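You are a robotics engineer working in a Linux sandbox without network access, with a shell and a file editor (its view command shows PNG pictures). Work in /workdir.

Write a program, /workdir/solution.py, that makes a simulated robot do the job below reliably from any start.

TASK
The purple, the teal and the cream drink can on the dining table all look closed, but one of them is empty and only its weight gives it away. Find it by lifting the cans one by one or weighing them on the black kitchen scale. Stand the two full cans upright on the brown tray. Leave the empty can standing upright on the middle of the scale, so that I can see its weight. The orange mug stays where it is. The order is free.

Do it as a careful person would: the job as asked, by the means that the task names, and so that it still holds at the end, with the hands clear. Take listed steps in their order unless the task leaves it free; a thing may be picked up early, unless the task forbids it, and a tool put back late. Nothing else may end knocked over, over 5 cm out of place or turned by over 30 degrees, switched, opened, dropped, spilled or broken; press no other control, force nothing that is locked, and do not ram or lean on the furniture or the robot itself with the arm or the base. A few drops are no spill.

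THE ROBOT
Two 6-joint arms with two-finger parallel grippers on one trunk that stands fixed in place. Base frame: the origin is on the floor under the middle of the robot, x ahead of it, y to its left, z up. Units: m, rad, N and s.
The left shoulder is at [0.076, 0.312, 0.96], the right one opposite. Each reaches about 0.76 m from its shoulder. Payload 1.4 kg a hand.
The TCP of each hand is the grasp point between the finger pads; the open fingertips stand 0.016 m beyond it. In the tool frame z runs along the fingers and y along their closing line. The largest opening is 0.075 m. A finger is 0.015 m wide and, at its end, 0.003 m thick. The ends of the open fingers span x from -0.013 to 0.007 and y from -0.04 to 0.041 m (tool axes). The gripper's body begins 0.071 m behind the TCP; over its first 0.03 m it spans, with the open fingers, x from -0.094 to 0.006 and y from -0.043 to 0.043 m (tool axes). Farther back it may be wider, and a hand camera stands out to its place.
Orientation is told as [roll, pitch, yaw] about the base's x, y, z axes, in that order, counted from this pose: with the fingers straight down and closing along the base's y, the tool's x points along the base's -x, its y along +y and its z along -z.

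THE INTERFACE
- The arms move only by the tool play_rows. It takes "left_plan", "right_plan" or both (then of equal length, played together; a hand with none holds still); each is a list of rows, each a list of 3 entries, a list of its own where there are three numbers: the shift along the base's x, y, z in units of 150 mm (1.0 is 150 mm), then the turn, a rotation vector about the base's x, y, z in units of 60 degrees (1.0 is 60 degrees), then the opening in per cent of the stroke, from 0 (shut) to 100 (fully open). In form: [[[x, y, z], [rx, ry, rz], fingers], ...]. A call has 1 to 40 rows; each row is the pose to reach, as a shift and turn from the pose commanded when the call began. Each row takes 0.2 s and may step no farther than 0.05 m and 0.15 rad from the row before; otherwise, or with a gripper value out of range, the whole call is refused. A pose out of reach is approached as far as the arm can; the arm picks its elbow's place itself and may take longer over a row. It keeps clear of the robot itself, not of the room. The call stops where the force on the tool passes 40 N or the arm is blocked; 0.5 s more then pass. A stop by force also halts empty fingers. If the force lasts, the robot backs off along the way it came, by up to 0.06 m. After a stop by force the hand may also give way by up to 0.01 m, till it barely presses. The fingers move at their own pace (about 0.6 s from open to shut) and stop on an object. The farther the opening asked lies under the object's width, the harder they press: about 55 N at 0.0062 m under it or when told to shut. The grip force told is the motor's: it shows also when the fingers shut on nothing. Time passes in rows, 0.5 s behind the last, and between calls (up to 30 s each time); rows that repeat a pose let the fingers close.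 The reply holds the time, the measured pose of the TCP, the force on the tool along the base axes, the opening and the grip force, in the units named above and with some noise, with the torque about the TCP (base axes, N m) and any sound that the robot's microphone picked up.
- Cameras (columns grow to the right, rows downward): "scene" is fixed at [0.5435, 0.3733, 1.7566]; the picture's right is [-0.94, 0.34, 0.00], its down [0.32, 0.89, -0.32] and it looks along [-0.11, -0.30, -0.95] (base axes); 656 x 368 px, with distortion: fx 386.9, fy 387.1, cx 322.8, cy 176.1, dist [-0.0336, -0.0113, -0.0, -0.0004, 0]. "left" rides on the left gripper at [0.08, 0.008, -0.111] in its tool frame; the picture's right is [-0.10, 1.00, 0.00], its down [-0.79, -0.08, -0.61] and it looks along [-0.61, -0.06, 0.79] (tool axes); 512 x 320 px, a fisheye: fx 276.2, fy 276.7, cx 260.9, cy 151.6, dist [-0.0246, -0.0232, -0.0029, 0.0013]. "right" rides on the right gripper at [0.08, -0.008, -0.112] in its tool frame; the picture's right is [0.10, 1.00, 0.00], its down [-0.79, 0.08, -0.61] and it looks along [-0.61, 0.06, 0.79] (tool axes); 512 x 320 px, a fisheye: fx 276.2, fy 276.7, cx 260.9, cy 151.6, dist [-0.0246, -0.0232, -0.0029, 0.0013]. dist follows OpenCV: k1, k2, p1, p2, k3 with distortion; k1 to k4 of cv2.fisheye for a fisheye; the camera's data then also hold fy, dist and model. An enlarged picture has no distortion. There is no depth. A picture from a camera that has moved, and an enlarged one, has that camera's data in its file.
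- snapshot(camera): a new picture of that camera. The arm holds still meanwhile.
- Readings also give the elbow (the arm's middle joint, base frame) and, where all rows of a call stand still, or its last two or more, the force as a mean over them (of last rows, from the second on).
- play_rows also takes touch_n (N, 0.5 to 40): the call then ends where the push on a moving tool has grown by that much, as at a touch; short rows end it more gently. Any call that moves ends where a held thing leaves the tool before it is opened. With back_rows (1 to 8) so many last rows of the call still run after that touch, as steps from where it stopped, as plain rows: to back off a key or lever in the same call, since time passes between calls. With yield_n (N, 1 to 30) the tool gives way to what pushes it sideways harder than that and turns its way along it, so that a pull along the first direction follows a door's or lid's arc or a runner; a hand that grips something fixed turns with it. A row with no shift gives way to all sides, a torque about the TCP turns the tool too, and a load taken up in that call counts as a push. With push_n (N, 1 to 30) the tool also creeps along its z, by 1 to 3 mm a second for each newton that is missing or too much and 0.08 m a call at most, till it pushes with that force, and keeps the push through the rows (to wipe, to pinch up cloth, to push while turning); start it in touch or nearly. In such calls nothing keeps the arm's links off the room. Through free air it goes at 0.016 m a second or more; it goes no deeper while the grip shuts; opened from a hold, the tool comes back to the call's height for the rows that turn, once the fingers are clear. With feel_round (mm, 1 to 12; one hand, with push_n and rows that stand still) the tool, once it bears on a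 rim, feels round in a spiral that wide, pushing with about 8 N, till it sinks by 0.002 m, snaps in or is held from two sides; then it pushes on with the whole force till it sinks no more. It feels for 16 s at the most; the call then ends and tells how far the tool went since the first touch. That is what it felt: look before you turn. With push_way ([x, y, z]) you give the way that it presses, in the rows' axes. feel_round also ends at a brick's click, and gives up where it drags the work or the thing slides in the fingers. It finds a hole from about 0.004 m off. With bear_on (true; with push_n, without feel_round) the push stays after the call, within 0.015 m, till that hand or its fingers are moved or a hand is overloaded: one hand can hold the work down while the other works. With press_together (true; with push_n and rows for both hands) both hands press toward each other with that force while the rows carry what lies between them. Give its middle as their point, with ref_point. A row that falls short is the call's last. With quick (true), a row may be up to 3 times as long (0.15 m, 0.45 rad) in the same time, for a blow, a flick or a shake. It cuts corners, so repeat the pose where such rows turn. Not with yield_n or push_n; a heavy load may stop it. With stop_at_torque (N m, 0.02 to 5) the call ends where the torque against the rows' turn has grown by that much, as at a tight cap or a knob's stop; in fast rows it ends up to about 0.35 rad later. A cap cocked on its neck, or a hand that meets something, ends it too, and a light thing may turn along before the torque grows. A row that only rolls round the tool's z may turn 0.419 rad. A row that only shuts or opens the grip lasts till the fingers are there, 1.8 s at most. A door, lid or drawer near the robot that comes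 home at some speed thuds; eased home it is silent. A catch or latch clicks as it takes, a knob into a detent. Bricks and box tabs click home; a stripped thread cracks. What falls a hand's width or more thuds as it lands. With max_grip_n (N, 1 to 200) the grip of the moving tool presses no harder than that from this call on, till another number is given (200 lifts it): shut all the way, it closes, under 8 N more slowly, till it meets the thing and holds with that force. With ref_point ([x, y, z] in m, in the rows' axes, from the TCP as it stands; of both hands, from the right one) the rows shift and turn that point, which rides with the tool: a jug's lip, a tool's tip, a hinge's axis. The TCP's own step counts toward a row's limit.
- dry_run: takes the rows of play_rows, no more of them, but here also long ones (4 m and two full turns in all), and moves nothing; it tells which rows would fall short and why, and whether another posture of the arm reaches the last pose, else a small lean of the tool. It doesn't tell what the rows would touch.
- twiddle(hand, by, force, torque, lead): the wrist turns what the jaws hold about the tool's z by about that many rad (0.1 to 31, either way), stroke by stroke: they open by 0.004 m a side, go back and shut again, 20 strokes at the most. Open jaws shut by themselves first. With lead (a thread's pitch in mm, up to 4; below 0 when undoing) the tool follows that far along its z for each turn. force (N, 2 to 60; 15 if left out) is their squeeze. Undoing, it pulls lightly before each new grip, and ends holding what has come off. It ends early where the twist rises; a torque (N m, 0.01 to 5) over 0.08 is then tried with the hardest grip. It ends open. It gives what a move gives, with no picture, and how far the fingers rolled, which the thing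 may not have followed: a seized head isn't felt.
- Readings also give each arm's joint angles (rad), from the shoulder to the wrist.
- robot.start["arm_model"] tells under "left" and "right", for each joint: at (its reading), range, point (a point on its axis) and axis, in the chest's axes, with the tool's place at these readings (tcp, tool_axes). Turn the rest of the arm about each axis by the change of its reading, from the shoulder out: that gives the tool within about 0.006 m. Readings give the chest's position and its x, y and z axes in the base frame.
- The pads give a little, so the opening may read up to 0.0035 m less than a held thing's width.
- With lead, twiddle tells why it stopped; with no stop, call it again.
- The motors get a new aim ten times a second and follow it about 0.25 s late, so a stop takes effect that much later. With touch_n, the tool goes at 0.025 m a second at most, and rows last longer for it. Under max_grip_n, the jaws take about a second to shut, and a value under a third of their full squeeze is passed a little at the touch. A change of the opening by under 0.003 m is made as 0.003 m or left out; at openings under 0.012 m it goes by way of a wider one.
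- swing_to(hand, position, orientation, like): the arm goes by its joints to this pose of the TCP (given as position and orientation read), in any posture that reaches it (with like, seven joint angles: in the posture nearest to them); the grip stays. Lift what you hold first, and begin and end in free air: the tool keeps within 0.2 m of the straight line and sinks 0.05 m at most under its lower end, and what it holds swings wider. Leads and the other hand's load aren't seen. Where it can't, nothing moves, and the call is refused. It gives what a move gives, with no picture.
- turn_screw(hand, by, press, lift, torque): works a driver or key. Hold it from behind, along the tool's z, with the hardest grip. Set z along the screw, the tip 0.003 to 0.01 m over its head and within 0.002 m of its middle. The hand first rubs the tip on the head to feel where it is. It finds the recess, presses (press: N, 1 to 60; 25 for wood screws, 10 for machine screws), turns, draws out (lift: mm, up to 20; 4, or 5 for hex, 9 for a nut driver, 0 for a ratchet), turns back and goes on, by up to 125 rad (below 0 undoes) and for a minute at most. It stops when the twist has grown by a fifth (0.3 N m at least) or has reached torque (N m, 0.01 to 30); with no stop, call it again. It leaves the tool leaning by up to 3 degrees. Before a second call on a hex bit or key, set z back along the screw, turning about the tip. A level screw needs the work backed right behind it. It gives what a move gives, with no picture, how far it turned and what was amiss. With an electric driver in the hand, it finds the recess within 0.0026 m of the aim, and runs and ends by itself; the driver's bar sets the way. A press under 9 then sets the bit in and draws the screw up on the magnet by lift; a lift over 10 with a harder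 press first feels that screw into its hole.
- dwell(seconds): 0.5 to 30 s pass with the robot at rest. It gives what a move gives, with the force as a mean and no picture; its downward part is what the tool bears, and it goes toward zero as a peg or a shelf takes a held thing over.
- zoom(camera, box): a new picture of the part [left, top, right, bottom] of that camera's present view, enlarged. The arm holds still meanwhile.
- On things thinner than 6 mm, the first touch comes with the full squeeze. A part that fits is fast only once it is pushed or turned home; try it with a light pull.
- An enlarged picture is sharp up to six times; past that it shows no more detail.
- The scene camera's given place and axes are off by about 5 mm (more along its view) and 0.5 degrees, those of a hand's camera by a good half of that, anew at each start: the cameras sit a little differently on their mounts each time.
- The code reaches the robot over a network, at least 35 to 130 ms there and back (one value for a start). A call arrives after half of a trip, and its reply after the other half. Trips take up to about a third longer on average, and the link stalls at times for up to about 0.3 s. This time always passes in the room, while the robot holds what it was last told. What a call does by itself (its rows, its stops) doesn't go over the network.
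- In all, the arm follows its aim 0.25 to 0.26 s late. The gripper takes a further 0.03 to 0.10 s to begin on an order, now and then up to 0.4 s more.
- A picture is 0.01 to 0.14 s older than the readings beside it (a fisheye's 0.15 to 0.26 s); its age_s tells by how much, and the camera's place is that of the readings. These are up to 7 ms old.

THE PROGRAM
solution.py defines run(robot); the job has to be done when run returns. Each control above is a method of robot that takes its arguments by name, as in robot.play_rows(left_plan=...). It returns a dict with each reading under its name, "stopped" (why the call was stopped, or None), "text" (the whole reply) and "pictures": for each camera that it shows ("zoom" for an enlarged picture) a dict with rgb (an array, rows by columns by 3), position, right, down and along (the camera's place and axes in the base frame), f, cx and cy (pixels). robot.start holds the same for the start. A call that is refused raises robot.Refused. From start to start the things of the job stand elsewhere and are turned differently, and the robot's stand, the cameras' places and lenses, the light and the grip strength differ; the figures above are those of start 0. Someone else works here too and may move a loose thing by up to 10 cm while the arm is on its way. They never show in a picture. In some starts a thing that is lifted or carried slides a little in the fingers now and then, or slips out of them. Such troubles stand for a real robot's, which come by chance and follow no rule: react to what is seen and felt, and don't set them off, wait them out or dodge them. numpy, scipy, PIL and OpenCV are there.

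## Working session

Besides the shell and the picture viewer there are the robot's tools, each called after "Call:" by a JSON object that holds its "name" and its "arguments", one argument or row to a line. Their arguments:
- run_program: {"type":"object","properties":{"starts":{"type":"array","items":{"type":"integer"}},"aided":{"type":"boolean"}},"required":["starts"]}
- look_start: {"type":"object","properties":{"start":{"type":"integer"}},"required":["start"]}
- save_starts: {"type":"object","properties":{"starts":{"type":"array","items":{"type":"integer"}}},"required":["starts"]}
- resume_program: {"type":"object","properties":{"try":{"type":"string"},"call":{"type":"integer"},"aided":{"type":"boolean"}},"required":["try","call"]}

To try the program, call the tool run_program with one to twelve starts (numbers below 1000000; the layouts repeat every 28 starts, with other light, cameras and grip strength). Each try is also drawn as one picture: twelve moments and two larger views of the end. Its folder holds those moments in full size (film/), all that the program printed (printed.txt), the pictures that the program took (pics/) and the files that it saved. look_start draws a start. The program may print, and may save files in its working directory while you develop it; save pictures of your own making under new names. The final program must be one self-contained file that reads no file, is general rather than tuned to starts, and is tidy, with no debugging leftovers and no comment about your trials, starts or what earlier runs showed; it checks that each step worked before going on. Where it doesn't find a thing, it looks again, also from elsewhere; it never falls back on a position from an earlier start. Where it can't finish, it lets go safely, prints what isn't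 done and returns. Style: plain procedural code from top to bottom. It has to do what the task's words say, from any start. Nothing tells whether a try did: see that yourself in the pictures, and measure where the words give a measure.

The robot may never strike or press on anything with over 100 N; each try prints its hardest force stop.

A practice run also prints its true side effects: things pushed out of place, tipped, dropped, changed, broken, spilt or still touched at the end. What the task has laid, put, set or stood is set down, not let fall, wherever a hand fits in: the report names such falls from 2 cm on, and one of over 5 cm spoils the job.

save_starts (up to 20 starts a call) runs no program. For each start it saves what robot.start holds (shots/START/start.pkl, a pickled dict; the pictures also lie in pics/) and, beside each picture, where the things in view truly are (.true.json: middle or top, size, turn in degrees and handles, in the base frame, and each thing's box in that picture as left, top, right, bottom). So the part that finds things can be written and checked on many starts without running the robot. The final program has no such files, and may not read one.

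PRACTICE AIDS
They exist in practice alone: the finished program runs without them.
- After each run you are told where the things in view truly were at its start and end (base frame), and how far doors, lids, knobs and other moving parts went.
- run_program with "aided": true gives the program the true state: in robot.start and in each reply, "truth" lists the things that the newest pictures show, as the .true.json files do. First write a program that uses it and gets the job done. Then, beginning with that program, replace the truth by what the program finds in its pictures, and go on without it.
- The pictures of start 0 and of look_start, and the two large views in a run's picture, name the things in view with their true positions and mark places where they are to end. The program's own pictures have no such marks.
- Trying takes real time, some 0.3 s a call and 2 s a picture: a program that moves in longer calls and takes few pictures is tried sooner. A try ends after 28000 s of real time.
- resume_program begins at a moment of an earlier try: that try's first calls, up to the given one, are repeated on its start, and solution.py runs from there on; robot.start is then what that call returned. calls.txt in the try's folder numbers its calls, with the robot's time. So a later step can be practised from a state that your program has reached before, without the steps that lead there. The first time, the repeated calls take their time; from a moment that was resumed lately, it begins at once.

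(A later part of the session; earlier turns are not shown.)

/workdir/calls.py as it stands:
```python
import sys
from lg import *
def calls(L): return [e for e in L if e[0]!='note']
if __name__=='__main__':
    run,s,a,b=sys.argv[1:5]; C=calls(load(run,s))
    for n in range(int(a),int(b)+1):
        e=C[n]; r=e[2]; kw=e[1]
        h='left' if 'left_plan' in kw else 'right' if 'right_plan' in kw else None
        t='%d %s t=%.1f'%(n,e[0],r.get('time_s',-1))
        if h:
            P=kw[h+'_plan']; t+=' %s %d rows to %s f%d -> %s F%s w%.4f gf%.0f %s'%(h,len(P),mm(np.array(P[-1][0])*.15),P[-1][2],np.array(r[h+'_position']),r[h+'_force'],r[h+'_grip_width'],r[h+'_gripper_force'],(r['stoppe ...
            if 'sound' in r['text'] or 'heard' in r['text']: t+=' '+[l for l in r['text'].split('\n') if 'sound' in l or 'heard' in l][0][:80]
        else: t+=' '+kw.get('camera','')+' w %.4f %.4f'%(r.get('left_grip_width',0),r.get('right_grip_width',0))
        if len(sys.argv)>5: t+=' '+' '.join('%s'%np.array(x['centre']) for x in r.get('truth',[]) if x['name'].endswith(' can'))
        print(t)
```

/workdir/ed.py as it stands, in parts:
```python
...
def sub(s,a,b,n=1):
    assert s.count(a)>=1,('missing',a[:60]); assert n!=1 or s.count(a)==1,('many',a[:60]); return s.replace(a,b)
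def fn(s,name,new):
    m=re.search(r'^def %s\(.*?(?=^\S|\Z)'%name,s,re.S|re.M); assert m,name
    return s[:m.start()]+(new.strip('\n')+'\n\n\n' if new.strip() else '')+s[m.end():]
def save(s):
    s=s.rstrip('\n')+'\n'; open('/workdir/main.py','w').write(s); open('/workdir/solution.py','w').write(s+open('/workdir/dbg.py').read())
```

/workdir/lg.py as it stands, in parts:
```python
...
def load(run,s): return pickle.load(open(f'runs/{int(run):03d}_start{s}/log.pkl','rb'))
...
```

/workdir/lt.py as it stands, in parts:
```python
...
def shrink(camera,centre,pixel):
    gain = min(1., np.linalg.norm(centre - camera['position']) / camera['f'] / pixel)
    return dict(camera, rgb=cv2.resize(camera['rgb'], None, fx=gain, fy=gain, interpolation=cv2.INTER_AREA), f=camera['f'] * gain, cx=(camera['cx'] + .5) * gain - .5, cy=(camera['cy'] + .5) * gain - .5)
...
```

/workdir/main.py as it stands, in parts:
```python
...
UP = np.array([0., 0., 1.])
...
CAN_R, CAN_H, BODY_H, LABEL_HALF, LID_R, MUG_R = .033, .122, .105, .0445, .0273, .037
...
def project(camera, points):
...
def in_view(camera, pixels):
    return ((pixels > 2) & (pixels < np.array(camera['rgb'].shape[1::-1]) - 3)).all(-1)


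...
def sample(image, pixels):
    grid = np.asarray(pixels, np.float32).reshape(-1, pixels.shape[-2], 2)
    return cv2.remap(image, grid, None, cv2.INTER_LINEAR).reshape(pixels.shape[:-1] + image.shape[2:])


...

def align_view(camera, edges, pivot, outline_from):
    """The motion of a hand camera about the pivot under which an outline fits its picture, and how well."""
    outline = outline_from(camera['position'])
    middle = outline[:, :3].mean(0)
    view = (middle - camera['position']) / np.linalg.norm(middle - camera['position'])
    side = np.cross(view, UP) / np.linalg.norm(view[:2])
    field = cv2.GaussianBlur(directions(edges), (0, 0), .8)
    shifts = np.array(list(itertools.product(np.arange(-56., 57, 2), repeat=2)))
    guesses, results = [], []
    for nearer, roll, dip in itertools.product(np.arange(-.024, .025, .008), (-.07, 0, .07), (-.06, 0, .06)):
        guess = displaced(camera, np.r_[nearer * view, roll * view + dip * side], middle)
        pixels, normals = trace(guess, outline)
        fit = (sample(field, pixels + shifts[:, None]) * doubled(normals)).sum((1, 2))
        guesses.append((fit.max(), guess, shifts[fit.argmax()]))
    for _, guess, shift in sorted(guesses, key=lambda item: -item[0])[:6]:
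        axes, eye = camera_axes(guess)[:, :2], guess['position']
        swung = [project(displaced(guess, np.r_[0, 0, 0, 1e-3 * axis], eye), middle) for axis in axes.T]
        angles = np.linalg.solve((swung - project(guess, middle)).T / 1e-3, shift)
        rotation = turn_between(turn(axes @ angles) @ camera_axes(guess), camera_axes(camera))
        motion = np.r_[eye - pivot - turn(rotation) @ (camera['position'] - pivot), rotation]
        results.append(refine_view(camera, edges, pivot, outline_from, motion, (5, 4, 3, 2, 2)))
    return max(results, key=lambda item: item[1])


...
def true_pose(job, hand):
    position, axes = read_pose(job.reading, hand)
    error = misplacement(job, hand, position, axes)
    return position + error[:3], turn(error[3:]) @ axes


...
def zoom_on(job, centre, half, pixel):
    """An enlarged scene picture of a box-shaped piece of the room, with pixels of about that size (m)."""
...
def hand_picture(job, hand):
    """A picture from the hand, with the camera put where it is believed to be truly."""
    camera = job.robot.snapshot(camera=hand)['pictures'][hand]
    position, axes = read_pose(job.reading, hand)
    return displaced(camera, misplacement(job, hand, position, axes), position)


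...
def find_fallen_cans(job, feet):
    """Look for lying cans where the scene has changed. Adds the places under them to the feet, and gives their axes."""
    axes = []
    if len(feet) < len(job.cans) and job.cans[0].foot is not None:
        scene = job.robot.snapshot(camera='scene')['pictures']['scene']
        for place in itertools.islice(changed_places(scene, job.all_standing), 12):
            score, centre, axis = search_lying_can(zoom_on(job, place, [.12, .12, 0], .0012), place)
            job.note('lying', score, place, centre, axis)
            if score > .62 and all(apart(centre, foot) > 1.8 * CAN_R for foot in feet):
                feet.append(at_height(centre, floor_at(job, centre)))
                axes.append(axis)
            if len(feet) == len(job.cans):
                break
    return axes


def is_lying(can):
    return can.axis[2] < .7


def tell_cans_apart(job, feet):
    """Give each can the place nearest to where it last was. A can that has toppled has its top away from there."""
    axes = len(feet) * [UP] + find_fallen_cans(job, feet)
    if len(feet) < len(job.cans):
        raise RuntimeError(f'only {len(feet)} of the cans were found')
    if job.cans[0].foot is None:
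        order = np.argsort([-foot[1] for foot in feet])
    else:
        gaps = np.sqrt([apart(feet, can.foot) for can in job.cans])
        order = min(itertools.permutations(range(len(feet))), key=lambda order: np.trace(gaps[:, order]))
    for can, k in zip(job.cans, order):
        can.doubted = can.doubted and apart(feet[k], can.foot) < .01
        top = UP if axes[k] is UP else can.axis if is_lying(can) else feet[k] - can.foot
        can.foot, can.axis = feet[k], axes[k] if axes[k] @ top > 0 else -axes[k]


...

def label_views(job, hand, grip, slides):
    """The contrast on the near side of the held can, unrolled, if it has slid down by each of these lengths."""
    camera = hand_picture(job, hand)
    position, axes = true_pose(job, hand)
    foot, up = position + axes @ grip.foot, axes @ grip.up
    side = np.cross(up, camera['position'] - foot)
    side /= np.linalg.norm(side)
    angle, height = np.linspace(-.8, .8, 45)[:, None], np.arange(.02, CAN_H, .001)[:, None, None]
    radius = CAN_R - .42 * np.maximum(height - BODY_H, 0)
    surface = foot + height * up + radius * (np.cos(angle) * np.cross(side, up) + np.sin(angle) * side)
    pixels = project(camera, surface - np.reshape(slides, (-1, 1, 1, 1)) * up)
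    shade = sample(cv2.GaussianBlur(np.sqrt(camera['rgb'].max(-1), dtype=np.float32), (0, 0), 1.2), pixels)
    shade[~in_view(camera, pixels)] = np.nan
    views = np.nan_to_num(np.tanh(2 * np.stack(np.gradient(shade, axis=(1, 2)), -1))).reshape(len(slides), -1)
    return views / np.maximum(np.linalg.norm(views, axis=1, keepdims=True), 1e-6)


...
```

```bash
cd /workdir && sed -n 870,1310p main.py
```

```text
    return [high, far, grip - .055 * fingers, grip + 0 * fingers]


def rate_grips(job, hand, feet, others):
    """For cans at those feet and for each tilt: the merit of the best grip, and its yaw."""
    grips = np.asarray(feet)[:, None, None] + GRIP_HEIGHT * UP
    yaws = bearing_of(hand, grips) + SWERVES + 0 * TILTS[:, None]
    axes = hand_axes(yaws, TILTS[:, None])
    places = way_in(grips, axes) + [grips + .04 * UP]
    room = np.min([leeway(job, hand, place, axes, others) for place in places], 0)
    merit = np.minimum(room, AMPLE_LEEWAY) - .003 * SWERVES ** 2 - .004 * (TILTS[:, None] - .75) ** 2
    return merit.max(-1), np.take_along_axis(yaws, merit.argmax(-1)[..., None], -1)[..., 0]


def tray_spots(job, others):
    """Places on the tray and the room around them. A first can leaves room on its near side for a second."""
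    offsets = np.array(list(itertools.product(np.arange(-.075, .0751, .005), (-.02, -.01, 0, .01, .02))))
    spots = at_height(job.tray.centre, TABLE + TRAY_FLOOR) + offsets @ box_axes(job.tray)
    room = np.minimum(inset(job.tray, spots) - TRAY_WALL, can_gap(spots, others)) - CAN_R
    if not any(inset(job.tray, foot) > 0 for foot in others):
        pairs = np.minimum(apart(spots[:, None], spots) - 2 * CAN_R, room)
        room = np.minimum(room, np.where(spots[:, :1] > spots[:, 0], pairs, -1).max(1))
    return spots[room > .002], room[room > .002]


def scale_middle(job):
    return job.scale.centre + PAN_AT * level(job.scale.yaw)


def scale_spots(job, others):
    """The middle of the scale, as long as no other can stands on it."""
    count = int(all(inset(job.scale, foot) < 0 for foot in others))
    return np.tile(scale_middle(job), (count, 1)), np.full(count, AMPLE_LEEWAY)


def over_table(job, points):
    """How far the points lie within the part of the table top that things were seen to stand on."""
    sides = ConvexHull(np.array(job.table_points)[:, :2]).equations
    return -(points[..., :2] @ sides[:, :2].T + sides[:, 2]).max(-1)


def table_spots(job, others):
    spots = np.array(list(itertools.product(np.arange(.3, .6, .02), np.arange(-.3, .3, .02), [TABLE])))
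    room = np.min([can_gap(spots, others), -inset(job.tray, spots), -inset(job.scale, spots)], 0) - CAN_R
    room = np.minimum(room, over_table(job, spots) + .02)
    return spots[room > .012], room[room > .012]


def weakest(a, b):
    """The lesser of two merits, with the other one to settle a tie."""
    return np.minimum(a, b) + .05 * np.minimum(np.maximum(a, b), AMPLE_LEEWAY)


def plan_to_spots(job, can, spots, room, hands, tilt):
    """The best way to stand the can on one of the spots. A tilt is given when the can is already held."""
    others = other_feet(job, can)
    plans = [Record(merit=-1)]
    for hand in hands if len(spots) else ():
        here, yaws = rate_grips(job, hand, [can.foot], others)
        if tilt is not None:
            here = np.where(TILTS == tilt, AMPLE_LEEWAY, -1)
        there, end_yaws = rate_grips(job, hand, spots, others)
        merit = weakest(here, weakest(there, room[:, None]))
        k, j = np.unravel_index(merit.argmax(), merit.shape)
        plans.append(Record(can=can, hand=hand, tilt=TILTS[j], yaw=yaws[0, j], spot=spots[k], end_yaw=end_yaws[k, j],
                            merit=merit[k, j]))
    return max(plans, key=lambda plan: plan.merit)


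def plan_move(job, can, hands=tuple(SIDE), tilt=None):
    """The best move for a can: to its goal, else to a place on the table from which it can go on later."""
    others = other_feet(job, can)
    spots, room = (tray_spots if goal_of(job, can) == 'tray' else scale_spots)(job, others)
    plan = plan_to_spots(job, can, spots, room, hands, tilt)
    if plan.merit > LEAST_LEEWAY:
        return plan
    halts, halt_room = table_spots(job, others)
    must_leave = tilt is not None or floor_at(job, can.foot) > TABLE
    onward = np.full(len(halts), 0. if must_leave else -1.)
    for hand in SIDE if len(spots) and len(halts) else ():
        there = np.minimum(rate_grips(job, hand, spots, others)[0], room[:, None]).max(0)
        onward = np.maximum(onward, np.minimum(rate_grips(job, hand, halts, others)[0], there).max(1))
    detour = plan_to_spots(job, can, halts, np.minimum(halt_room, onward) - .01 * apart(halts, can.foot), hands, tilt)
    if plan.merit > max(detour.merit - LEAST_LEEWAY, 0) or (detour.merit < 0 and not must_leave):
        return plan
    return detour


def plan_route(job, hand, start, end, tilt, others):
    """A way for the held can, as rows of x, y and yaw, low over flat ground and round the other cans."""
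    middle = (start + end) / 2
    bends = middle + list(itertools.product(np.arange(-.2, .21, .025), np.arange(-.2, .21, .025), (0, -.4, .4)))
    share = np.linspace(0, 1, 9)[:, None, None]
    routes = np.concatenate([start + share * (bends - start), bends + share[1:] * (end - bends)]).swapaxes(0, 1)
    feet = routes * [1, 1, 0] + LOW_CARRY * UP
    room = np.minimum(leeway(job, hand, feet + GRIP_HEIGHT * UP, hand_axes(routes[..., 2], tilt), others),
                      can_gap(feet, others) - CAN_R)
    room = np.minimum(room, over_table(job, feet) + AMPLE_LEEWAY)[:, 1:-1]
    over_rim = np.minimum(np.abs(inset(job.tray, feet)), np.abs(inset(job.scale, feet)))[:, 1:] < CAN_R
    length = (np.linalg.norm(np.diff(routes, axis=1) * [1, 1, .1], axis=-1) * (1 + 2 * over_rim)).sum(1)
    merit = np.minimum(room.min(1), .04) + .3 * np.minimum(room, .05).mean(1) - .04 * length
    return routes[merit.argmax()], room[merit.argmax()].min()


def lying_grip(can):
    return can.foot + CAN_R * UP + (LYING_GRIP - CAN_H / 2) * can.axis


def plan_turning(job, can, rise):
    """The best way to grip a lying can, turn its top up to that angle, and put it down on the table near an arm."""
    others, grip = other_feet(job, can), lying_grip(can)
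    spots, room = table_spots(job, others)
    height, end_swerves = (LYING_GRIP, np.radians(np.arange(-100, 101, 20))) if rise else (CAN_R, np.radians([-90, 90]))
    share = np.linspace(0, 1, 7)[:, None, None]
    way = at_height(grip, TURN_HEIGHT) + share[..., None] * (spots - grip)[:, None] * [1, 1, 0]
    room = np.minimum(room[:, None] - .03 * np.cos(rise), can_gap(way - LYING_GRIP * UP, others)[2:].min(0) - .05)
    plans = [Record(merit=-1)]
    for hand, facing, tilt in itertools.product(SIDE, (1, -1), np.radians(np.arange(-35, 46, 5))):
        yaw = np.arctan2(*(facing * can.axis)[1::-1])
        axes = hand_axes(yaw, tilt)
        here = min(leeway(job, hand, place, axes, others) for place in way_in(grip + TRAY_RIM * UP, axes))
        if here > 0 and len(spots):
            swerve = (yaw - bearing_of(hand, grip) + np.pi) % (2 * np.pi) - np.pi
            yaws = bearing_of(hand, way) + swerve + share * (end_swerves - swerve)
            tilts = tilt + share * facing * rise
            frames = hand_axes(yaws, tilts)
            there = np.minimum(leeway(job, hand, way, frames, others).min(0),
                               leeway(job, hand, spots[:, None] + height * UP, frames[-1], others))
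            length = apart(spots, grip) + 4 * np.cos(rise) * np.maximum(apart(spots, arm_base(hand)) - .35, 0)
            merit = weakest(here, weakest(there, room)) - .01 * length[:, None] - .001 * np.abs(yaws[-1] - yaws[0])
            k, j = np.unravel_index(merit.argmax(), merit.shape)
            plans.append(Record(can=can, hand=hand, yaw=yaw, tilt=tilt, way=list(zip(way[:, k, 0], frames[:, k, j])),
                                spot=spots[k], end_yaw=yaws[-1, k, j], end_tilt=tilts[-1, 0, 0], height=height,
                                merit=merit[k, j]))
    return max(plans, key=lambda plan: plan.merit)


def plan_righting(job, can):
    """Stand a lying can up if an arm can do so from here. Else lay it handier; on the table, as a last choice."""
    plan = plan_turning(job, can, np.pi / 2)
    if plan.merit < 0:
        plan = plan_turning(job, can, 0)
        if floor_at(job, can.foot) == TABLE:
            plan.merit = min(plan.merit, 0)
    return plan


# ---------------------------------------------------------------- handling

def approach(job, plan, grip):
    """Bring the open hand to where its camera gets a first look at the place of the grip."""
    axes = hand_axes(plan.yaw, plan.tilt)
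    high, far, _, _ = way_in(grip, axes)
    swing(job, plan.hand, bearing_of(plan.hand, high))
    move(job, plan.hand, [(high, axes)])
    creep(job, plan.hand, far, axes)


def close_on(job, hand, grip, axes, squeeze):
    """Bring the fingers round the can at that point, and close them on it gently."""
    for back in (.035, 0):
        creep(job, hand, grip - back * axes[:, 2], axes)
    job.note('at grip', hand, true_pose(job, hand)[0] - grip)
    set_fingers(job, hand, 0, SOFT_TOUCH)
    set_fingers(job, hand, max(0, 100 * (job.reading[hand + '_grip_width'] - PINCH) / STROKE), squeeze)
    if not is_gripping(job, hand):
        raise RuntimeError('the fingers shut on nothing')


def note_grip(job, hand, foot, **details):
    """Note that the hand now holds an upright can with its foot there, and how the can looks from the hand."""
    position, axes = true_pose(job, hand)
    grip = job.arms[hand].grip = Record(foot=axes.T @ (foot - position), up=axes.T @ UP, **details)
    grip.label = label_views(job, hand, grip, [0])[0]
    return grip


def take_up(job, plan):
    """Come up to the can under the hand camera's eye, and lift it. Only a full can bears a firm grip."""
    hand, can = plan.hand, plan.can
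    approach(job, plan, can.foot + GRIP_HEIGHT * UP)
    foot = sight_can(job, hand, can)
    first, plan = plan, plan_move(job, can, [hand])
    job.note('replan', plan.merit, getattr(plan, 'tilt', 0), getattr(plan, 'yaw', 0))
    if plan.merit < 0:
        raise RuntimeError(f'the {hand} arm has too little room for this can')
    if abs(plan.tilt - first.tilt) > .1 or abs(plan.yaw - first.yaw) > .2:
        withdraw(job, hand)
        approach(job, plan, can.foot + GRIP_HEIGHT * UP)
        foot = sight_can(job, hand, can)
    axes = hand_axes(plan.yaw, plan.tilt)
    settle(job, hand, way_in(foot + GRIP_HEIGHT * UP, axes)[2], axes)
    foot = sight_can(job, hand, can)
    close_on(job, hand, foot + GRIP_HEIGHT * UP - GRIP_SHORT * level(plan.yaw), axes, LIGHT_GRIP)
    grip = note_grip(job, hand, foot, can=can, origin=foot, yaw=plan.yaw, tilt=plan.tilt)
    weight = heft(job, hand, axes)
    if follow_slide(job, hand, grip) > .012:
        set_down(job, hand, foot, axes)
        raise RuntimeError('the can slid in the fingers as it was lifted')
    can.felt.append(weight)
    if heaviness(can) > .5:
        set_fingers(job, hand, job.arms[hand].opening, FIRM_GRIP)


def heft(job, hand, axes):
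    """Lift the can and feel its weight (N), by how far the soft joints give under it."""
    arm, start = job.arms[hand], true_pose(job, hand)[0]
    for height, load in ((.022, HEAVY), (.036, None)):
        move(job, hand, [(start + height * UP, axes)], .006, load)
        position, reached = true_pose(job, hand)
        effect = posture(hand, *read_pose(job.reading, hand))[0]
        short = np.linalg.solve(effect, np.r_[start + height * UP - position, turn_between(axes, reached)])
        give = effect[2] / STIFFNESS / STICTION
        arm.load += short / STICTION @ give / (give @ give)
        job.note('heft', hand, job.reading, position - start, arm.load)
    weight, arm.load = arm.load, np.clip(arm.load, 0, 4.5)
    return weight


def carry(job, hand, spot, yaw):
    """Carry the can to above the spot, so low and slowly that it lands upright if it slips."""
    grip = job.arms[hand].grip
    position, axes = true_pose(job, hand)
    start = np.r_[(position + axes @ grip.foot)[:2], np.arctan2(-axes[0, 1], axes[1, 1])]
    route, room = plan_route(job, hand, start, np.r_[spot[:2], yaw], grip.tilt, other_feet(job, grip.can))
    job.note('route', route, room)
    near_rim = np.maximum(inset(job.tray, route), inset(job.scale, route)) > -2 * CAN_R
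    heights = np.maximum(np.where(near_rim, RIM_CARRY, LOW_CARRY), HIGH_CARRY if room < .003 else 0)
    feet, frames = np.c_[route[:, :2], heights], hand_axes(route[:, 2], grip.tilt)
    for stretch in np.split(np.arange(len(route)), [1, 5, 9, 13]):
        if stretch[0] > 0:
            follow_slide(job, hand, grip)
        move(job, hand, [(feet[k] - frames[k] @ grip.foot, frames[k]) for k in stretch], .006)
        grip.can.foot = at_height(feet[stretch[-1]], TABLE)
        job.note('carried', hand, true_pose(job, hand)[0] + true_pose(job, hand)[1] @ grip.foot - feet[stretch[-1]])


def touch_down(job, hand, spot, axes, depth):
    """Lower the can in small steps till it sinks no more, and hand its weight over. False if it sinks by depth."""
    arm = job.arms[hand]
    follow_slide(job, hand, arm.grip)
    place = spot - axes @ arm.grip.foot + OVERSHOOT * np.cross(UP, axes[:, 1])
    move(job, hand, [(place + .022 * UP, axes)], .01)
    settle(job, hand, place + .012 * UP, axes, .004)
    heights = [true_pose(job, hand)[0][2]]
    while len(heights) < 5 or heights[-5] - heights[-1] > .004:
        if heights[-1] < place[2] - depth:
            return False
        move(job, hand, [(at_height(place, heights[-1] - .005), axes)], .003)
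        heights.append(true_pose(job, hand)[0][2])
    job.note('touch', hand, (np.array(heights) - place[2]) * 1e3, true_pose(job, hand)[0] - place)
    softness = (posture(hand, place, axes)[0][2] ** 2 / STIFFNESS).sum()
    arm.load -= 4 * .005 / softness
    move(job, hand, [true_pose(job, hand)], load=0)
    arm.grip.can.foot = spot
    return True


def set_down(job, hand, spot, axes):
    """Stand the can on the spot or, if nothing bears it there, back where it came from. Only then let go."""
    grip = job.arms[hand].grip
    if not touch_down(job, hand, spot, axes, .025):
        carry(job, hand, grip.origin, grip.yaw)
        touch_down(job, hand, grip.origin, hand_axes(grip.yaw, grip.tilt), GRIP_HEIGHT)
    job.arms[hand].grip = None
    set_fingers(job, hand, 100)
    withdraw(job, hand)


def withdraw(job, hand):
    """Rise clear of the cans with the open hand, drawing back as far as leaves the most room."""
    position, axes = true_pose(job, hand)
    back = np.cross(axes[:, 1], UP) * np.sign(axes[2, 0]) * np.array([.04, .02, .06, 0, .08, .1])[:, None]
    ends = at_height(position, max(CLEAR_HEIGHT, position[2])) + back
    others = [can.foot for can in job.cans if apart(can.foot, position) > CAN_R]
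    room = leeway(job, hand, np.linspace(position, ends, 7)[1:], axes, others).min(0)
    end = ends[np.minimum(room, LEAST_LEEWAY).argmax()]
    move(job, hand, [(position + .4 * (end - position), axes)], .005)
    move(job, hand, [(end, axes)], .015)


def get_off(job, hand):
    """With the can lost: loosen the fingers, rise straight up off it, and only then open them wide."""
    set_fingers(job, hand, min(100, 100 * (job.reading[hand + '_grip_width'] + .01) / STROKE))
    position, axes = true_pose(job, hand)
    move(job, hand, [(at_height(position, max(position[2] + .01, CLEAR_HEIGHT - .04)), axes)], .01)
    set_fingers(job, hand, 100)


def deliver(job, hand):
    """Stand the held can where it belongs, or else on the table, planning anew if something is moved meanwhile."""
    grip = job.arms[hand].grip
    glance(job, grip.can)
    for _ in range(3):
        plan = plan_move(job, grip.can, [hand], grip.tilt)
        job.note('spot', plan.spot, plan.merit, grip.can.felt)
        carry(job, hand, plan.spot, plan.end_yaw)
        if not glance(job, grip.can):
            break
    set_down(job, hand, plan.spot, hand_axes(plan.end_yaw, grip.tilt))


def turn_fallen_can(job, plan):
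    """Grip a lying can near its middle, turn it as planned, and put it down. After a stop, put it down as it is."""
    hand, can = plan.hand, plan.can
    job.note('standup', hand, np.degrees([plan.yaw, plan.tilt, plan.end_yaw, plan.end_tilt]), plan.spot, plan.merit)
    axes = hand_axes(plan.yaw, plan.tilt)
    approach(job, plan, lying_grip(can))
    grip = sight_fallen_can(job, hand, can)
    close_on(job, hand, grip, axes, FIRM_GRIP if heaviness(can) > .5 else LIGHT_GRIP)
    axis = axes.T @ can.axis
    try:
        move(job, hand, [(at_height(grip, TURN_HEIGHT), axes)], .006, load=HEAVY * (1 + np.sign(heaviness(can))))
        for pose in plan.way[1:]:
            move(job, hand, [pose], .008)
    finally:
        position, axes = true_pose(job, hand)
        can.foot, can.axis = at_height(position, floor_at(job, position)), axes @ axis
        if is_gripping(job, hand):
            note_grip(job, hand, position - plan.height * UP,
                      can=can, origin=plan.spot, yaw=plan.end_yaw, tilt=plan.end_tilt)
            set_down(job, hand, can.foot, axes)


def clear_hand(job, hand):
    """Put down what the hand still holds, get it out from among the things, and park it."""
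    if job.arms[hand].grip:
        deliver(job, hand)
    if job.arms[hand].opening < 100:
        get_off(job, hand)
    if true_pose(job, hand)[0][2] < CLEAR_HEIGHT - .03:
        withdraw(job, hand)
    park(job, hand)


def let_go_safely(job, hand):
    """The last resort: stand a held can down right where it is."""
    if job.arms[hand].grip:
        position, axes = true_pose(job, hand)
        foot = position + axes @ job.arms[hand].grip.foot
        set_down(job, hand, at_height(foot, floor_at(job, foot)), axes)
    clear_hand(job, hand)


# ---------------------------------------------------------------- the job

def heaviness(can):
    """Above 0 for a can that seems full, below 0 for one that seems empty, 0 for one not yet weighed."""
    felt = np.mean(can.felt) - HEAVY if can.felt else 0
    return felt + (3 * np.mean([1 if digits > 2 else -1 for digits in can.shown]) if can.shown else 0)


def goal_of(job, can):
    """'scale' for the can that is most likely the empty one, else 'tray'."""
    weighed = any(other.felt for other in job.cans)
    return 'scale' if weighed and can is min(job.cans, key=heaviness) else 'tray'


def in_place(job, can):
    if is_lying(can):
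        return False
    if goal_of(job, can) == 'tray':
        return inset(job.tray, can.foot) > CAN_R + .003
    return apart(can.foot, scale_middle(job)) < .015


def next_move(job):
    """The first move with enough room. A can on the tray is shifted if it leaves too little for the second."""
    plans = [plan_righting(job, can) for can in job.undone if is_lying(can)]
    plans += [plan_move(job, can) for can in job.undone if not is_lying(can)]
    ranks = [min(plan.merit, LEAST_LEEWAY) - .001 * k for k, plan in enumerate(plans)]
    on_tray = [can for can in job.cans if goal_of(job, can) == 'tray' and in_place(job, can)]
    if len(on_tray) == 1:
        plans.append(plan_move(job, on_tray[0]))
        ranks.append(min(plans[-1].merit, 1.5 * LEAST_LEEWAY) - .008)
    job.note('plans', [(p.hand, str(p.spot[2]), p.tilt, p.yaw, p.merit) for p in plans if p.merit > -1])
    plan = plans[np.argmax(ranks)]
    if plan.merit < 0:
        raise RuntimeError('no arm has room for the next move')
    return plan


def work_round(job):
    """Look the table over, read the scale, and move one can on unless all are in place."""
    for hand in SIDE:
        clear_hand(job, hand)
    tell_cans_apart(job, survey(job))
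    on_scale = [can for can in job.cans if inset(job.scale, can.foot) > 0]
    if len(on_scale) == 1 and inset(job.scale, on_scale[0].foot) > CAN_R:
        digits = read_display(job)
        if digits:
            on_scale[0].shown.append(digits)
    job.undone = [can for can in job.cans if not in_place(job, can)]
    if job.undone:
        plan = next_move(job)
        if is_lying(plan.can):
            turn_fallen_can(job, plan)
        else:
            take_up(job, plan)
            deliver(job, plan.hand)


def give_up(job):
    for hand in SIDE:
        try:
            let_go_safely(job, hand)
        except (RuntimeError, job.robot.Refused) as setback:
            print('Setback:', setback)
    goals = [goal_of(job, can) for can in job.undone]
    if not any(can.felt for can in job.cans):
        print('Not done: no can has been weighed or put in its place.')
        return
    if 'scale' in goals:
        print('Not done: the empty can was not seen standing on the middle of the scale.')
    if 'tray' in goals:
        print(f"Not done: {goals.count('tray')} of the full cans not seen standing on the tray.")


def run(robot):
    cans = [Record(foot=None, axis=UP, felt=[], shown=[], doubted=False) for _ in range(3)]
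    arms = {hand: Record(opening=100, squeeze=0, grip=None, load=0., heading=0, parked=False,
                         looks=[], errors=0 * ERROR_SPREAD) for hand in SIDE}
    job = Record(robot=robot, reading=robot.start, arms=arms, cans=cans, undone=cans, tray=None, scale=None,
                 table_points=[], all_standing=robot.start['pictures']['scene'], note=getattr(robot, 'note'))
    setbacks = 0
    for _ in range(MOST_ROUNDS):
        try:
            work_round(job)
            setbacks = 0
        except (RuntimeError, robot.Refused) as setback:
            print('Setback:', str(setback)[:100])
            job.note('setback', str(setback))
            setbacks += 1
        if not job.undone:
            print('Done: the full cans stand on the tray and the empty one on the scale.')
            return
        if setbacks == MOST_SETBACKS:
            break
    give_up(job)
```

```bash
cd /workdir && cat ends.py; cat ed.py; cat clean.py; cat dbg.py; cat dbg_rim.py
```

```text
import main as M, numpy as np, cv2, glob, re, pickle
from lg import *
from lt import shrink
S=[]
for run in (37,40,41,42):
  for d in sorted(glob.glob('runs/%03d_*/log.pkl'%run)):
    s=int(re.findall(r'start(\d+)',d)[0]); L=pickle.load(open(d,'rb')); last=[]
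    for i,e in enumerate(L):
        if e[0]=='note' and e[1][0]=='lying' and e[1][1]>.62:
            _,sc,place,c,a=e[1]
            if any(M.apart(c,l)<.015 for l in last): continue
            last.append(c)
            z=[x for x in L[:i] if x[0]=='zoom'][-1][2]['pictures']['zoom']
            sc,c,a=M.search_lying_can(shrink(z,place,.0012),place)
            S.append((run,s,z,c,a))
pickle.dump(S,open('ends.pkl','wb'))
ims=[]
for k,(run,s,z,c,a) in enumerate(S):
    v=M.top_view(z,c,(.085,.045),.0007,np.arctan2(a[1],a[0]))[0][::-1].copy()
    cv2.putText(v,'%d %d/%d'%(k,run,s),(2,12),0,.4,(255,0,0),1); ims.append(v)
while len(ims)%6: ims.append(0*ims[0])
cv2.imwrite('pics/ends.png',np.vstack([np.hstack(ims[k:k+6]) for k in range(0,len(ims),6)])[...,::-1]); print(len(S))
import re
def load(): return open('/workdir/main.py').read()
def sub(s,a,b,n=1):
    assert s.count(a)>=1,('missing',a[:60]); assert n!=1 or s.count(a)==1,('many',a[:60]); return s.replace(a,b)
def fn(s,name,new):
    m=re.search(r'^def %s\(.*?(?=^\S|\Z)'%name,s,re.S|re.M); assert m,name
    return s[:m.start()]+(new.strip('\n')+'\n\n\n' if new.strip() else '')+s[m.end():]
def save(s):
    s=s.rstrip('\n')+'\n'; open('/workdir/main.py','w').write(s); open('/workdir/solution.py','w').write(s+open('/workdir/dbg.py').read())
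"""main.py without its practice notes -> final.py"""
import re
s=open('/workdir/main.py').read()
s=re.sub(r"^ *job\.note\(.*\n","",s,flags=re.M)
s=s.replace(", note=getattr(robot, 'note')","").replace("str(setback)[:100]","setback")
assert 'note' not in s.replace('Note','')
open('/workdir/final.py','w').write(s)
for k,l in enumerate(s.split('\n')):
    if len(l)>120: print('long',k+1,len(l))
compile(s,'final','exec')
print(len(s.split('\n')),'lines')


# ================= practice wrapper
_run = run
def run(robot):
    import pickle, traceback, copy
    log = []
    class Spy:
        start = robot.start
        Refused = robot.Refused
        def note(self, *a): log.append(('note', copy.deepcopy(a)))
        def __getattr__(self, name):
            def call(**kw):
                r = getattr(robot, name)(**kw); log.append((name, kw, r)); return r
            return call
    log.append(('start', {}, robot.start))
    try: _run(Spy())
    except Exception: print(traceback.format_exc()[-900:])
    finally: pickle.dump(log, open('log.pkl', 'wb'))


# ================= practice wrapper: lets one full can go over the tray's rim
_run = run
def run(robot):
    import pickle, traceback, copy
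    log = []; rng = np.random.default_rng(int(abs(robot.start['left_position'][0]) * 1e5))
    st = Record(last=robot.start, done=False, depth=rng.uniform(-.025, .028), tray=None, ups=0)
    class Spy:
        start = robot.start
        Refused = robot.Refused
        def note(self, *a):
            log.append(('note', copy.deepcopy(a)))
            if a[0] == 'standup': st.ups += 1
            if st.ups > 4: raise SystemExit
        def __getattr__(self, name):
            def call(**kw):
                drop = False
                for t in st.last.get('truth', []):
                    if 'tray' in t['name']: st.tray = Record(centre=np.array(t['centre']), yaw=np.radians(t['yaw']), half=TRAY_HALF)
                h = 'left' if 'left_plan' in kw else 'right'
                if name == 'play_rows' and not st.done and 60 < kw[h + '_plan'][0][2] < 90 and st.last[h + '_gripper_force'] > 17:
                    rows = kw[h + '_plan']; p = np.array(st.last[h + '_position'])
                    c = min([np.array(t['centre']) for t in st.last['truth'] if t['name'].endswith(' can')], key=lambda c: apart(c, p))
                    ins = inset(st.tray, c + .15 * np.array([r[0] for r in rows]))
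                    if ins.max() > st.depth:
                        k = int((ins > st.depth).argmax())
                        rows = rows[:k + 4] + [rows[-1]] * max(0, k + 4 - len(rows))
                        kw = {h + '_plan': [[r[0], r[1], r[2] if i < k else 92] for i, r in enumerate(rows[:40])]}; drop = st.done = True
                r = getattr(robot, name)(**kw)
                if drop: r = dict(r, stopped='the held thing left the tool'); print('dropped at depth %.3f' % st.depth)
                log.append((name, kw, r))
                if 'left_position' in r and 'truth' in r: st.last = r
                return r
            return call
    log.append(('start', {}, robot.start))
    try: _run(Spy())
    except SystemExit: pass
    except Exception: print(traceback.format_exc()[-900:])
    finally: pickle.dump(log, open('log.pkl', 'wb'))
```

```bash
cd /workdir && cat > te.py <<'EOF'
import main as M, numpy as np, cv2, pickle, sys
from lt import shrink
S=pickle.load(open('ends.pkl','rb'))
truth='+++--- +---++ +--+++ ++++-- +++++- --'.replace(' ','')
def prof(camera,centre,axis):
    side=np.cross(axis,camera['position']-centre); side/=np.linalg.norm(side)
    angle,along=np.linspace(-.9,.9,25)[:,None],np.arange(-.06,.0601,.0005)[:,None,None]
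    radius=M.CAN_R-.42*np.maximum(np.abs(along)-M.LABEL_HALF,0)
    surface=centre+along*axis+radius*(np.cos(angle)*np.cross(side,axis)+np.sin(angle)*side)
    lab=cv2.cvtColor(camera['rgb'].astype(np.float32)/255,cv2.COLOR_RGB2Lab)
    px=M.project(camera,surface)
    return along.ravel(),M.sample(lab,px),M.sample(camera['rgb'],px)
ims=[]
for k,(run,s,z,c,a) in enumerate(S):
    al,lab,rgb=prof(z,c,a)
    out=[]
    for sg in (1,-1):
        ref=np.median(lab[(sg*al>.034)&(sg*al<.042)],0)
        d=np.median(np.linalg.norm((lab-ref)*[.5,1,1],axis=-1),1)
        m=(sg*al>.049)&(sg*al<.057)
        out+= [d[m].min(),al[m][d[m].argmin()]*1e3]
    print(k,truth[k] if k<len(truth) else '?',np.round(out,1),'OK' if k>=len(truth) or (out[0]<out[2])==(truth[k]=='+') else 'BAD', 'px',round(np.linalg.norm(c-z['position'])/z['f']*1e3,2))
    ims.append(cv2.resize(rgb.swapaxes(0,1),None,fx=2,fy=2))
while len(ims)%3: ims.append(0*ims[0])
cv2.imwrite('pics/ends2.png',np.vstack([np.hstack(ims[k:k+3]) for k in range(0,len(ims),3)])[...,::-1])
EOF
python te.py
```

```text
0 + [  9.1  51.   36.9 -52.5] OK px 0.87
1 + [ 25.   55.   39.1 -52. ] OK px 0.9
2 + [ 10.2  54.   31.7 -49.5] OK px 0.88
3 - [ 33.9  49.    6.6 -54. ] OK px 0.74
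4 - [ 42.7  52.   13.4 -52. ] OK px 0.94
5 - [ 39.3  53.    7.8 -52. ] OK px 0.81
6 + [  3.1  53.5  31.1 -49.5] OK px 0.64
7 - [ 38.1  51.5   7.3 -52. ] OK px 0.84
8 - [ 37.1  51.5   7.2 -51.5] OK px 0.89
9 - [ 34.2  52.    8.6 -51. ] OK px 0.9
10 + [ 16.   50.5  36.5 -52.5] OK px 0.87
11 + [  7.   53.5  37.8 -50. ] OK px 0.88
12 + [  6.3  52.   31.1 -52.5] OK px 0.83
13 - [ 36.4  49.    7.8 -54. ] OK px 0.73
14 - [ 45.8  52.    7.  -51.5] OK px 0.84
15 + [ 16.5  49.5  18.3 -52.5] OK px 0.89
16 + [ 15.5  50.   17.1 -52.5] OK px 0.86
17 + [ 15.4  50.5  17.6 -53. ] OK px 0.86
18 + [ 15.   50.5  16.7 -53. ] OK px 0.86
19 + [  5.4  53.5  37.5 -50.5] OK px 0.87
20 + [  4.3  53.5  35.1 -50.5] OK px 0.87
21 + [  7.6  51.   37.1 -52. ] OK px 0.83
22 - [ 34.   51.5  12.7 -50.5] OK px 0.9
23 - [ 32.1  49.   11.6 -54. ] OK px 0.88
24 + [  8.5  54.   43.5 -50.5] OK px 0.94
25 + [ 21.2  52.   42.1 -52. ] OK px 0.94
26 + [ 20.   51.5  39.6 -52. ] OK px 0.85
27 + [ 16.7  53.   30.9 -50. ] OK px 0.89
28 + [ 39.1  52.    9.6 -52. ] BAD px 0.85
29 - [ 36.5  51.5   9.5 -51.5] OK px 0.89
30 - [ 32.1  50.    5.6 -54. ] OK px 0.87
31 - [ 30.   50.    6.6 -54. ] OK px 0.87
```

View /workdir/pics/ends2.png

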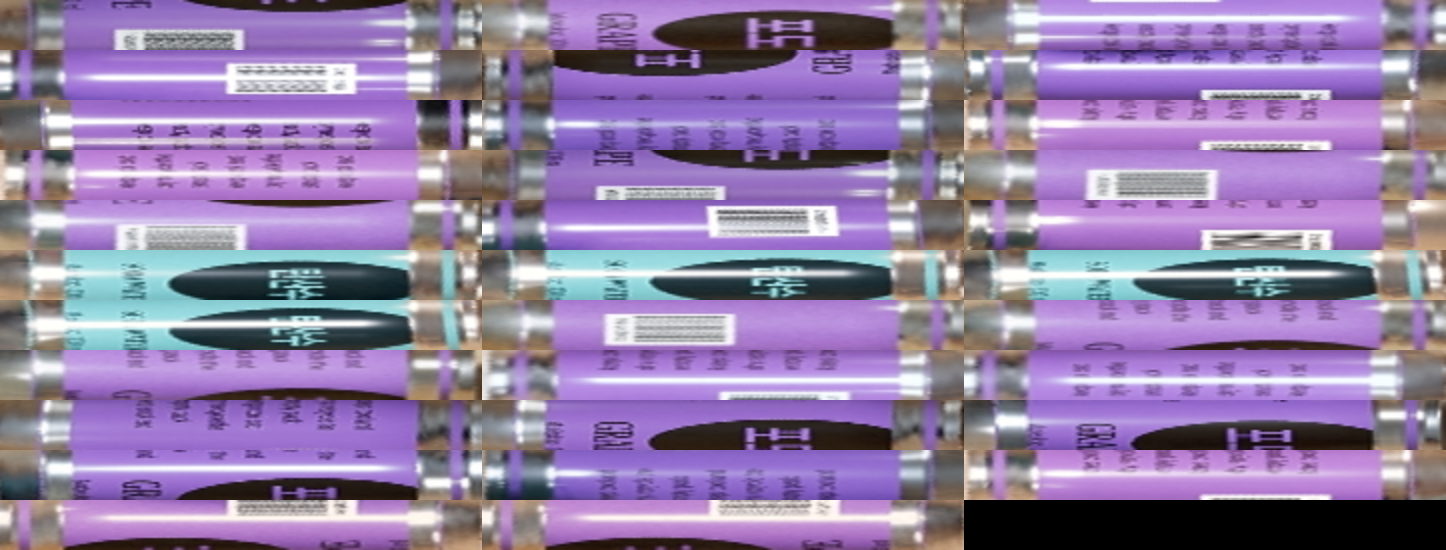

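```bash
cd /workdir && cat > e50.py <<'EOF'
from ed import *
s=load()
s=sub(s,'''def align_view(camera''','''def unrolled(foot, axis, eye, heights):
    """Points on the side of a can that faces the eye: a row of them round the can for each height over its foot."""
    side = np.cross(axis, eye - foot)
    side /= np.linalg.norm(side)
    angle, height = np.linspace(-.8, .8, 45)[:, None], heights[:, None, None]
    radius = CAN_R - .42 * np.maximum(height - BODY_H, 0)
    return foot + height * axis + radius * (np.cos(angle) * np.cross(side, axis) + np.sin(angle) * side)


def toward_top(camera, centre, axis):
    """A lying can's axis, made to point at its top: the end with a band of the label's colour round the shoulder."""
    lab = cv2.cvtColor(camera['rgb'].astype(np.float32) / 255, cv2.COLOR_RGB2Lab) * np.float32([.5, 1, 1])

    def band(up):
        label, shoulder = (sample(lab, project(camera, unrolled(centre - CAN_H / 2 * up, up, camera['position'], rows)))
                           for rows in (np.arange(.02, .1, .002), np.arange(.11, .118, .0005)))
        return np.exp(-((shoulder[:, None] - label) ** 2).sum(-1) / 100).mean((1, 2)).max()

    return max(axis, -axis, key=band)


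def align_view(camera''')
s=fn(s,'label_views','''
def label_views(job, hand, grip, slides):
    """The contrast on the near side of the held can, unrolled, if it has slid down by each of these lengths."""
    camera = hand_picture(job, hand)
    position, axes = true_pose(job, hand)
    up = axes @ grip.up
    surface = unrolled(position + axes @ grip.foot, up, camera['position'], np.arange(.02, CAN_H, .001))
    pixels = project(camera, surface - np.reshape(slides, (-1, 1, 1, 1)) * up)
    shade = sample(cv2.GaussianBlur(np.sqrt(camera['rgb'].max(-1), dtype=np.float32), (0, 0), 1.2), pixels)
    shade[~in_view(camera, pixels)] = np.nan
    views = np.nan_to_num(np.tanh(2 * np.stack(np.gradient(shade, axis=(1, 2)), -1))).reshape(len(slides), -1)
    return views / np.maximum(np.linalg.norm(views, axis=1, keepdims=True), 1e-6)
''')
s=sub(s,"                axes.append(axis)\n","                axes.append(toward_top(zoom_on(job, centre, [.08, .08, 0], .0007), centre, axis))\n")
s=sub(s,'"""Give each can the place nearest to where it last was. A can that has toppled has its top away from there."""','"""Give each can the place nearest to where it last was."""')
s=sub(s,'''        top = UP if axes[k] is UP else can.axis if is_lying(can) else feet[k] - can.foot
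        can.foot, can.axis = feet[k], axes[k] if axes[k] @ top > 0 else -axes[k]
''','''        can.foot, can.axis = feet[k], axes[k]
''')
save(s)
EOF
python e50.py && cat > te.py <<'EOF'
import main as M, numpy as np, cv2, pickle, sys
from lt import shrink
S=pickle.load(open('ends.pkl','rb'))
truth='+++--- +---++ +--+++ ++++-- ++++-- --'.replace(' ','')
import builtins
for k,(run,s,z,c,a) in enumerate(S):
    sc=[]
    def mx(*x,key=None):
        if key is None: return builtins.max(*x)
        sc.extend(key(v) for v in x); return builtins.max(*x,key=key)
    M.max=mx
    t=M.toward_top(shrink(z,c,.0007),c,a)
    print(k,run,s,np.round(sc,2),'OK' if k>=len(truth) or (t@a>0)==(truth[k]=='+') else 'BAD')
EOF
python te.py
```

```text
0 37 240 [0.58 0.07] OK
1 37 241 [0.29 0.  ] OK
2 37 242 [0.44 0.07] OK
3 37 243 [0.03 0.4 ] OK
4 37 245 [0.   0.36] OK
5 37 246 [0.06 0.47] OK
6 37 247 [0.49 0.08] OK
7 37 248 [0.01 0.64] OK
8 37 249 [0.02 0.52] OK
9 37 249 [0.05 0.48] OK
10 40 240 [0.54 0.05] OK
11 40 241 [0.37 0.11] OK
12 40 241 [0.3  0.11] OK
13 40 243 [0.03 0.37] OK
14 40 249 [0.02 0.53] OK
15 40 249 [0.39 0.04] OK
16 40 249 [0.29 0.14] OK
17 40 249 [0.32 0.16] OK
18 40 249 [0.28 0.16] OK
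19 41 241 [0.37 0.14] OK
20 41 241 [0.55 0.  ] OK
21 41 241 [0.48 0.01] OK
22 41 242 [0.11 0.37] OK
23 41 242 [0.08 0.41] OK
24 41 245 [0.64 0.  ] OK
25 41 245 [0.32 0.  ] OK
26 41 245 [0.24 0.01] OK
27 41 245 [0.37 0.04] OK
28 41 248 [0.01 0.54] OK
29 41 249 [0.03 0.52] OK
30 42 256 [0.14 0.42] OK
31 42 256 [0.13 0.43] OK
```

```bash
cd /workdir && sed -i 's|return np.exp(-((shoulder\[:, None\] - label) \*\* 2).sum(-1) / 100).mean((1, 2)).max()|return np.median(np.exp(-((shoulder[:, None] - label) ** 2).sum(-1) / 100).mean(1), axis=1).max()|' main.py && python te.py | awk '{printf "%s %s %s %s %s| ", $1,$4,$5,$6,$7} END{print ""}'; cat ge.py | head -40; python ge.py 38 39 42 2>&1 | tail -50
```

```text
0 [0.53 0.05] OK | 1 [0.26 0. ] OK| 2 [0.47 0. ] OK| 3 [0.01 0.43] OK | 4 [0. 0.3] OK | 5 [0. 0.5] OK | 6 [0.65 0. ] OK| 7 [0. 0.68] OK | 8 [0. 0.57] OK | 9 [0. 0.54] OK | 10 [0.5 0.03] OK | 11 [0.41 0.09] OK | 12 [0.3 0.06] OK | 13 [0. 0.43] OK | 14 [0.01 0.65] OK | 15 [0.34 0.03] OK | 16 [0.31 0.07] OK | 17 [0.31 0.11] OK | 18 [0.29 0.06] OK | 19 [0.42 0.16] OK | 20 [0.64 0. ] OK| 21 [0.58 0. ] OK| 22 [0. 0.34] OK | 23 [0. 0.47] OK | 24 [0.66 0. ] OK| 25 [0.27 0. ] OK| 26 [0.22 0. ] OK| 27 [0.21 0.01] OK | 28 [0. 0.59] OK | 29 [0. 0.59] OK | 30 [0. 0.36] OK | 31 [0. 0.39] OK | 
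from calls import *
import re
N={}
for run in sys.argv[1:]:
  for d in sorted(glob.glob('runs/%03d_*/log.pkl'%int(run))):
    s=int(re.findall(r'start(\d+)',d)[0]); C=calls(pickle.load(open(d,'rb'))); lim=0; last=None; t0=0
    for n,e in enumerate(C):
        if e[0]!='play_rows': continue
        h='left' if 'left_plan' in e[1] else 'right'; r=e[2]
        if e[1][h+'_plan'][-1][2]>88: last=None; continue
        w,f=1e3*r[h+'_grip_width'],r[h+'_gripper_force']
        T=[x for x in r.get('truth',[]) if x['name'].endswith(' can')]
        x=min(T,key=lambda x:np.linalg.norm(np.array(x['centre'])-np.array(r[h+'_position']))) if T else dict(name='?',centre=[0,0,0])
        dz=1e3*(r[h+'_position'][2]-x['centre'][2])
        if 'max_grip_n' in e[1]:
            lim=e[1]['max_grip_n']
            if last is None: t0=r['time_s']
        elif last and last[1]>2:
            N[lim,x['name'][:5]]=N.get((lim,x['name'][:5]),0)+1
            if abs(f-last[1])>3.5: print(run,s,n,x['name'][:5],'lim',lim,'t+%.1f'%(r['time_s']-t0),'w %.1f->%.1f f %.1f->%.1f dz %.0f->%.0f'%(last[0],w,last[1],f,last[2],dz),(r['stopped'] or '')[:40])
        last=(w,f,dz)
print(N)
42 250 30 drink lim 25 t+10.2 w 65.3->60.5 f 23.9->0.0 dz 29->86 stopped in row 6 (left hand): the held t
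42 252 30 drink lim 25 t+12.9 w 65.3->60.7 f 26.3->0.0 dz 36->85 stopped in row 12 (left hand): the held 
42 252 71 drink lim 25 t+25.6 w 65.7->65.3 f 22.0->26.4 dz 36->36 
42 252 158 drink lim 25 t+20.9 w 65.2->65.0 f 20.9->26.7 dz 39->38 
42 253 33 drink lim 25 t+14.6 w 65.0->60.2 f 25.5->0.1 dz 41->95 stopped in row 23 (left hand): the held 
42 253 171 drink lim 25 t+11.4 w 65.0->60.2 f 24.9->0.0 dz 43->90 stopped in row 8 (left hand): the held t
42 254 140 drink lim 13 t+4.9 w 65.9->64.0 f 10.7->0.1 dz 46->114 
42 256 30 drink lim 25 t+14.3 w 65.2->63.0 f 22.3->17.0 dz 24->58 
42 256 32 drink lim 25 t+19.8 w 63.0->60.2 f 17.0->0.0 dz 58->107 stopped in row 22 (left hand): the held 
42 256 189 drink lim 25 t+5.4 w 65.4->61.6 f 21.8->0.0 dz 7->106 stopped in row 14 (left hand): the held 
42 257 99 empty lim 13 t+35.1 w 64.4->63.7 f 7.7->13.1 dz 34->36 
{(13, 'drink'): 60, (25, 'drink'): 389, (13, 'empty'): 207}
```

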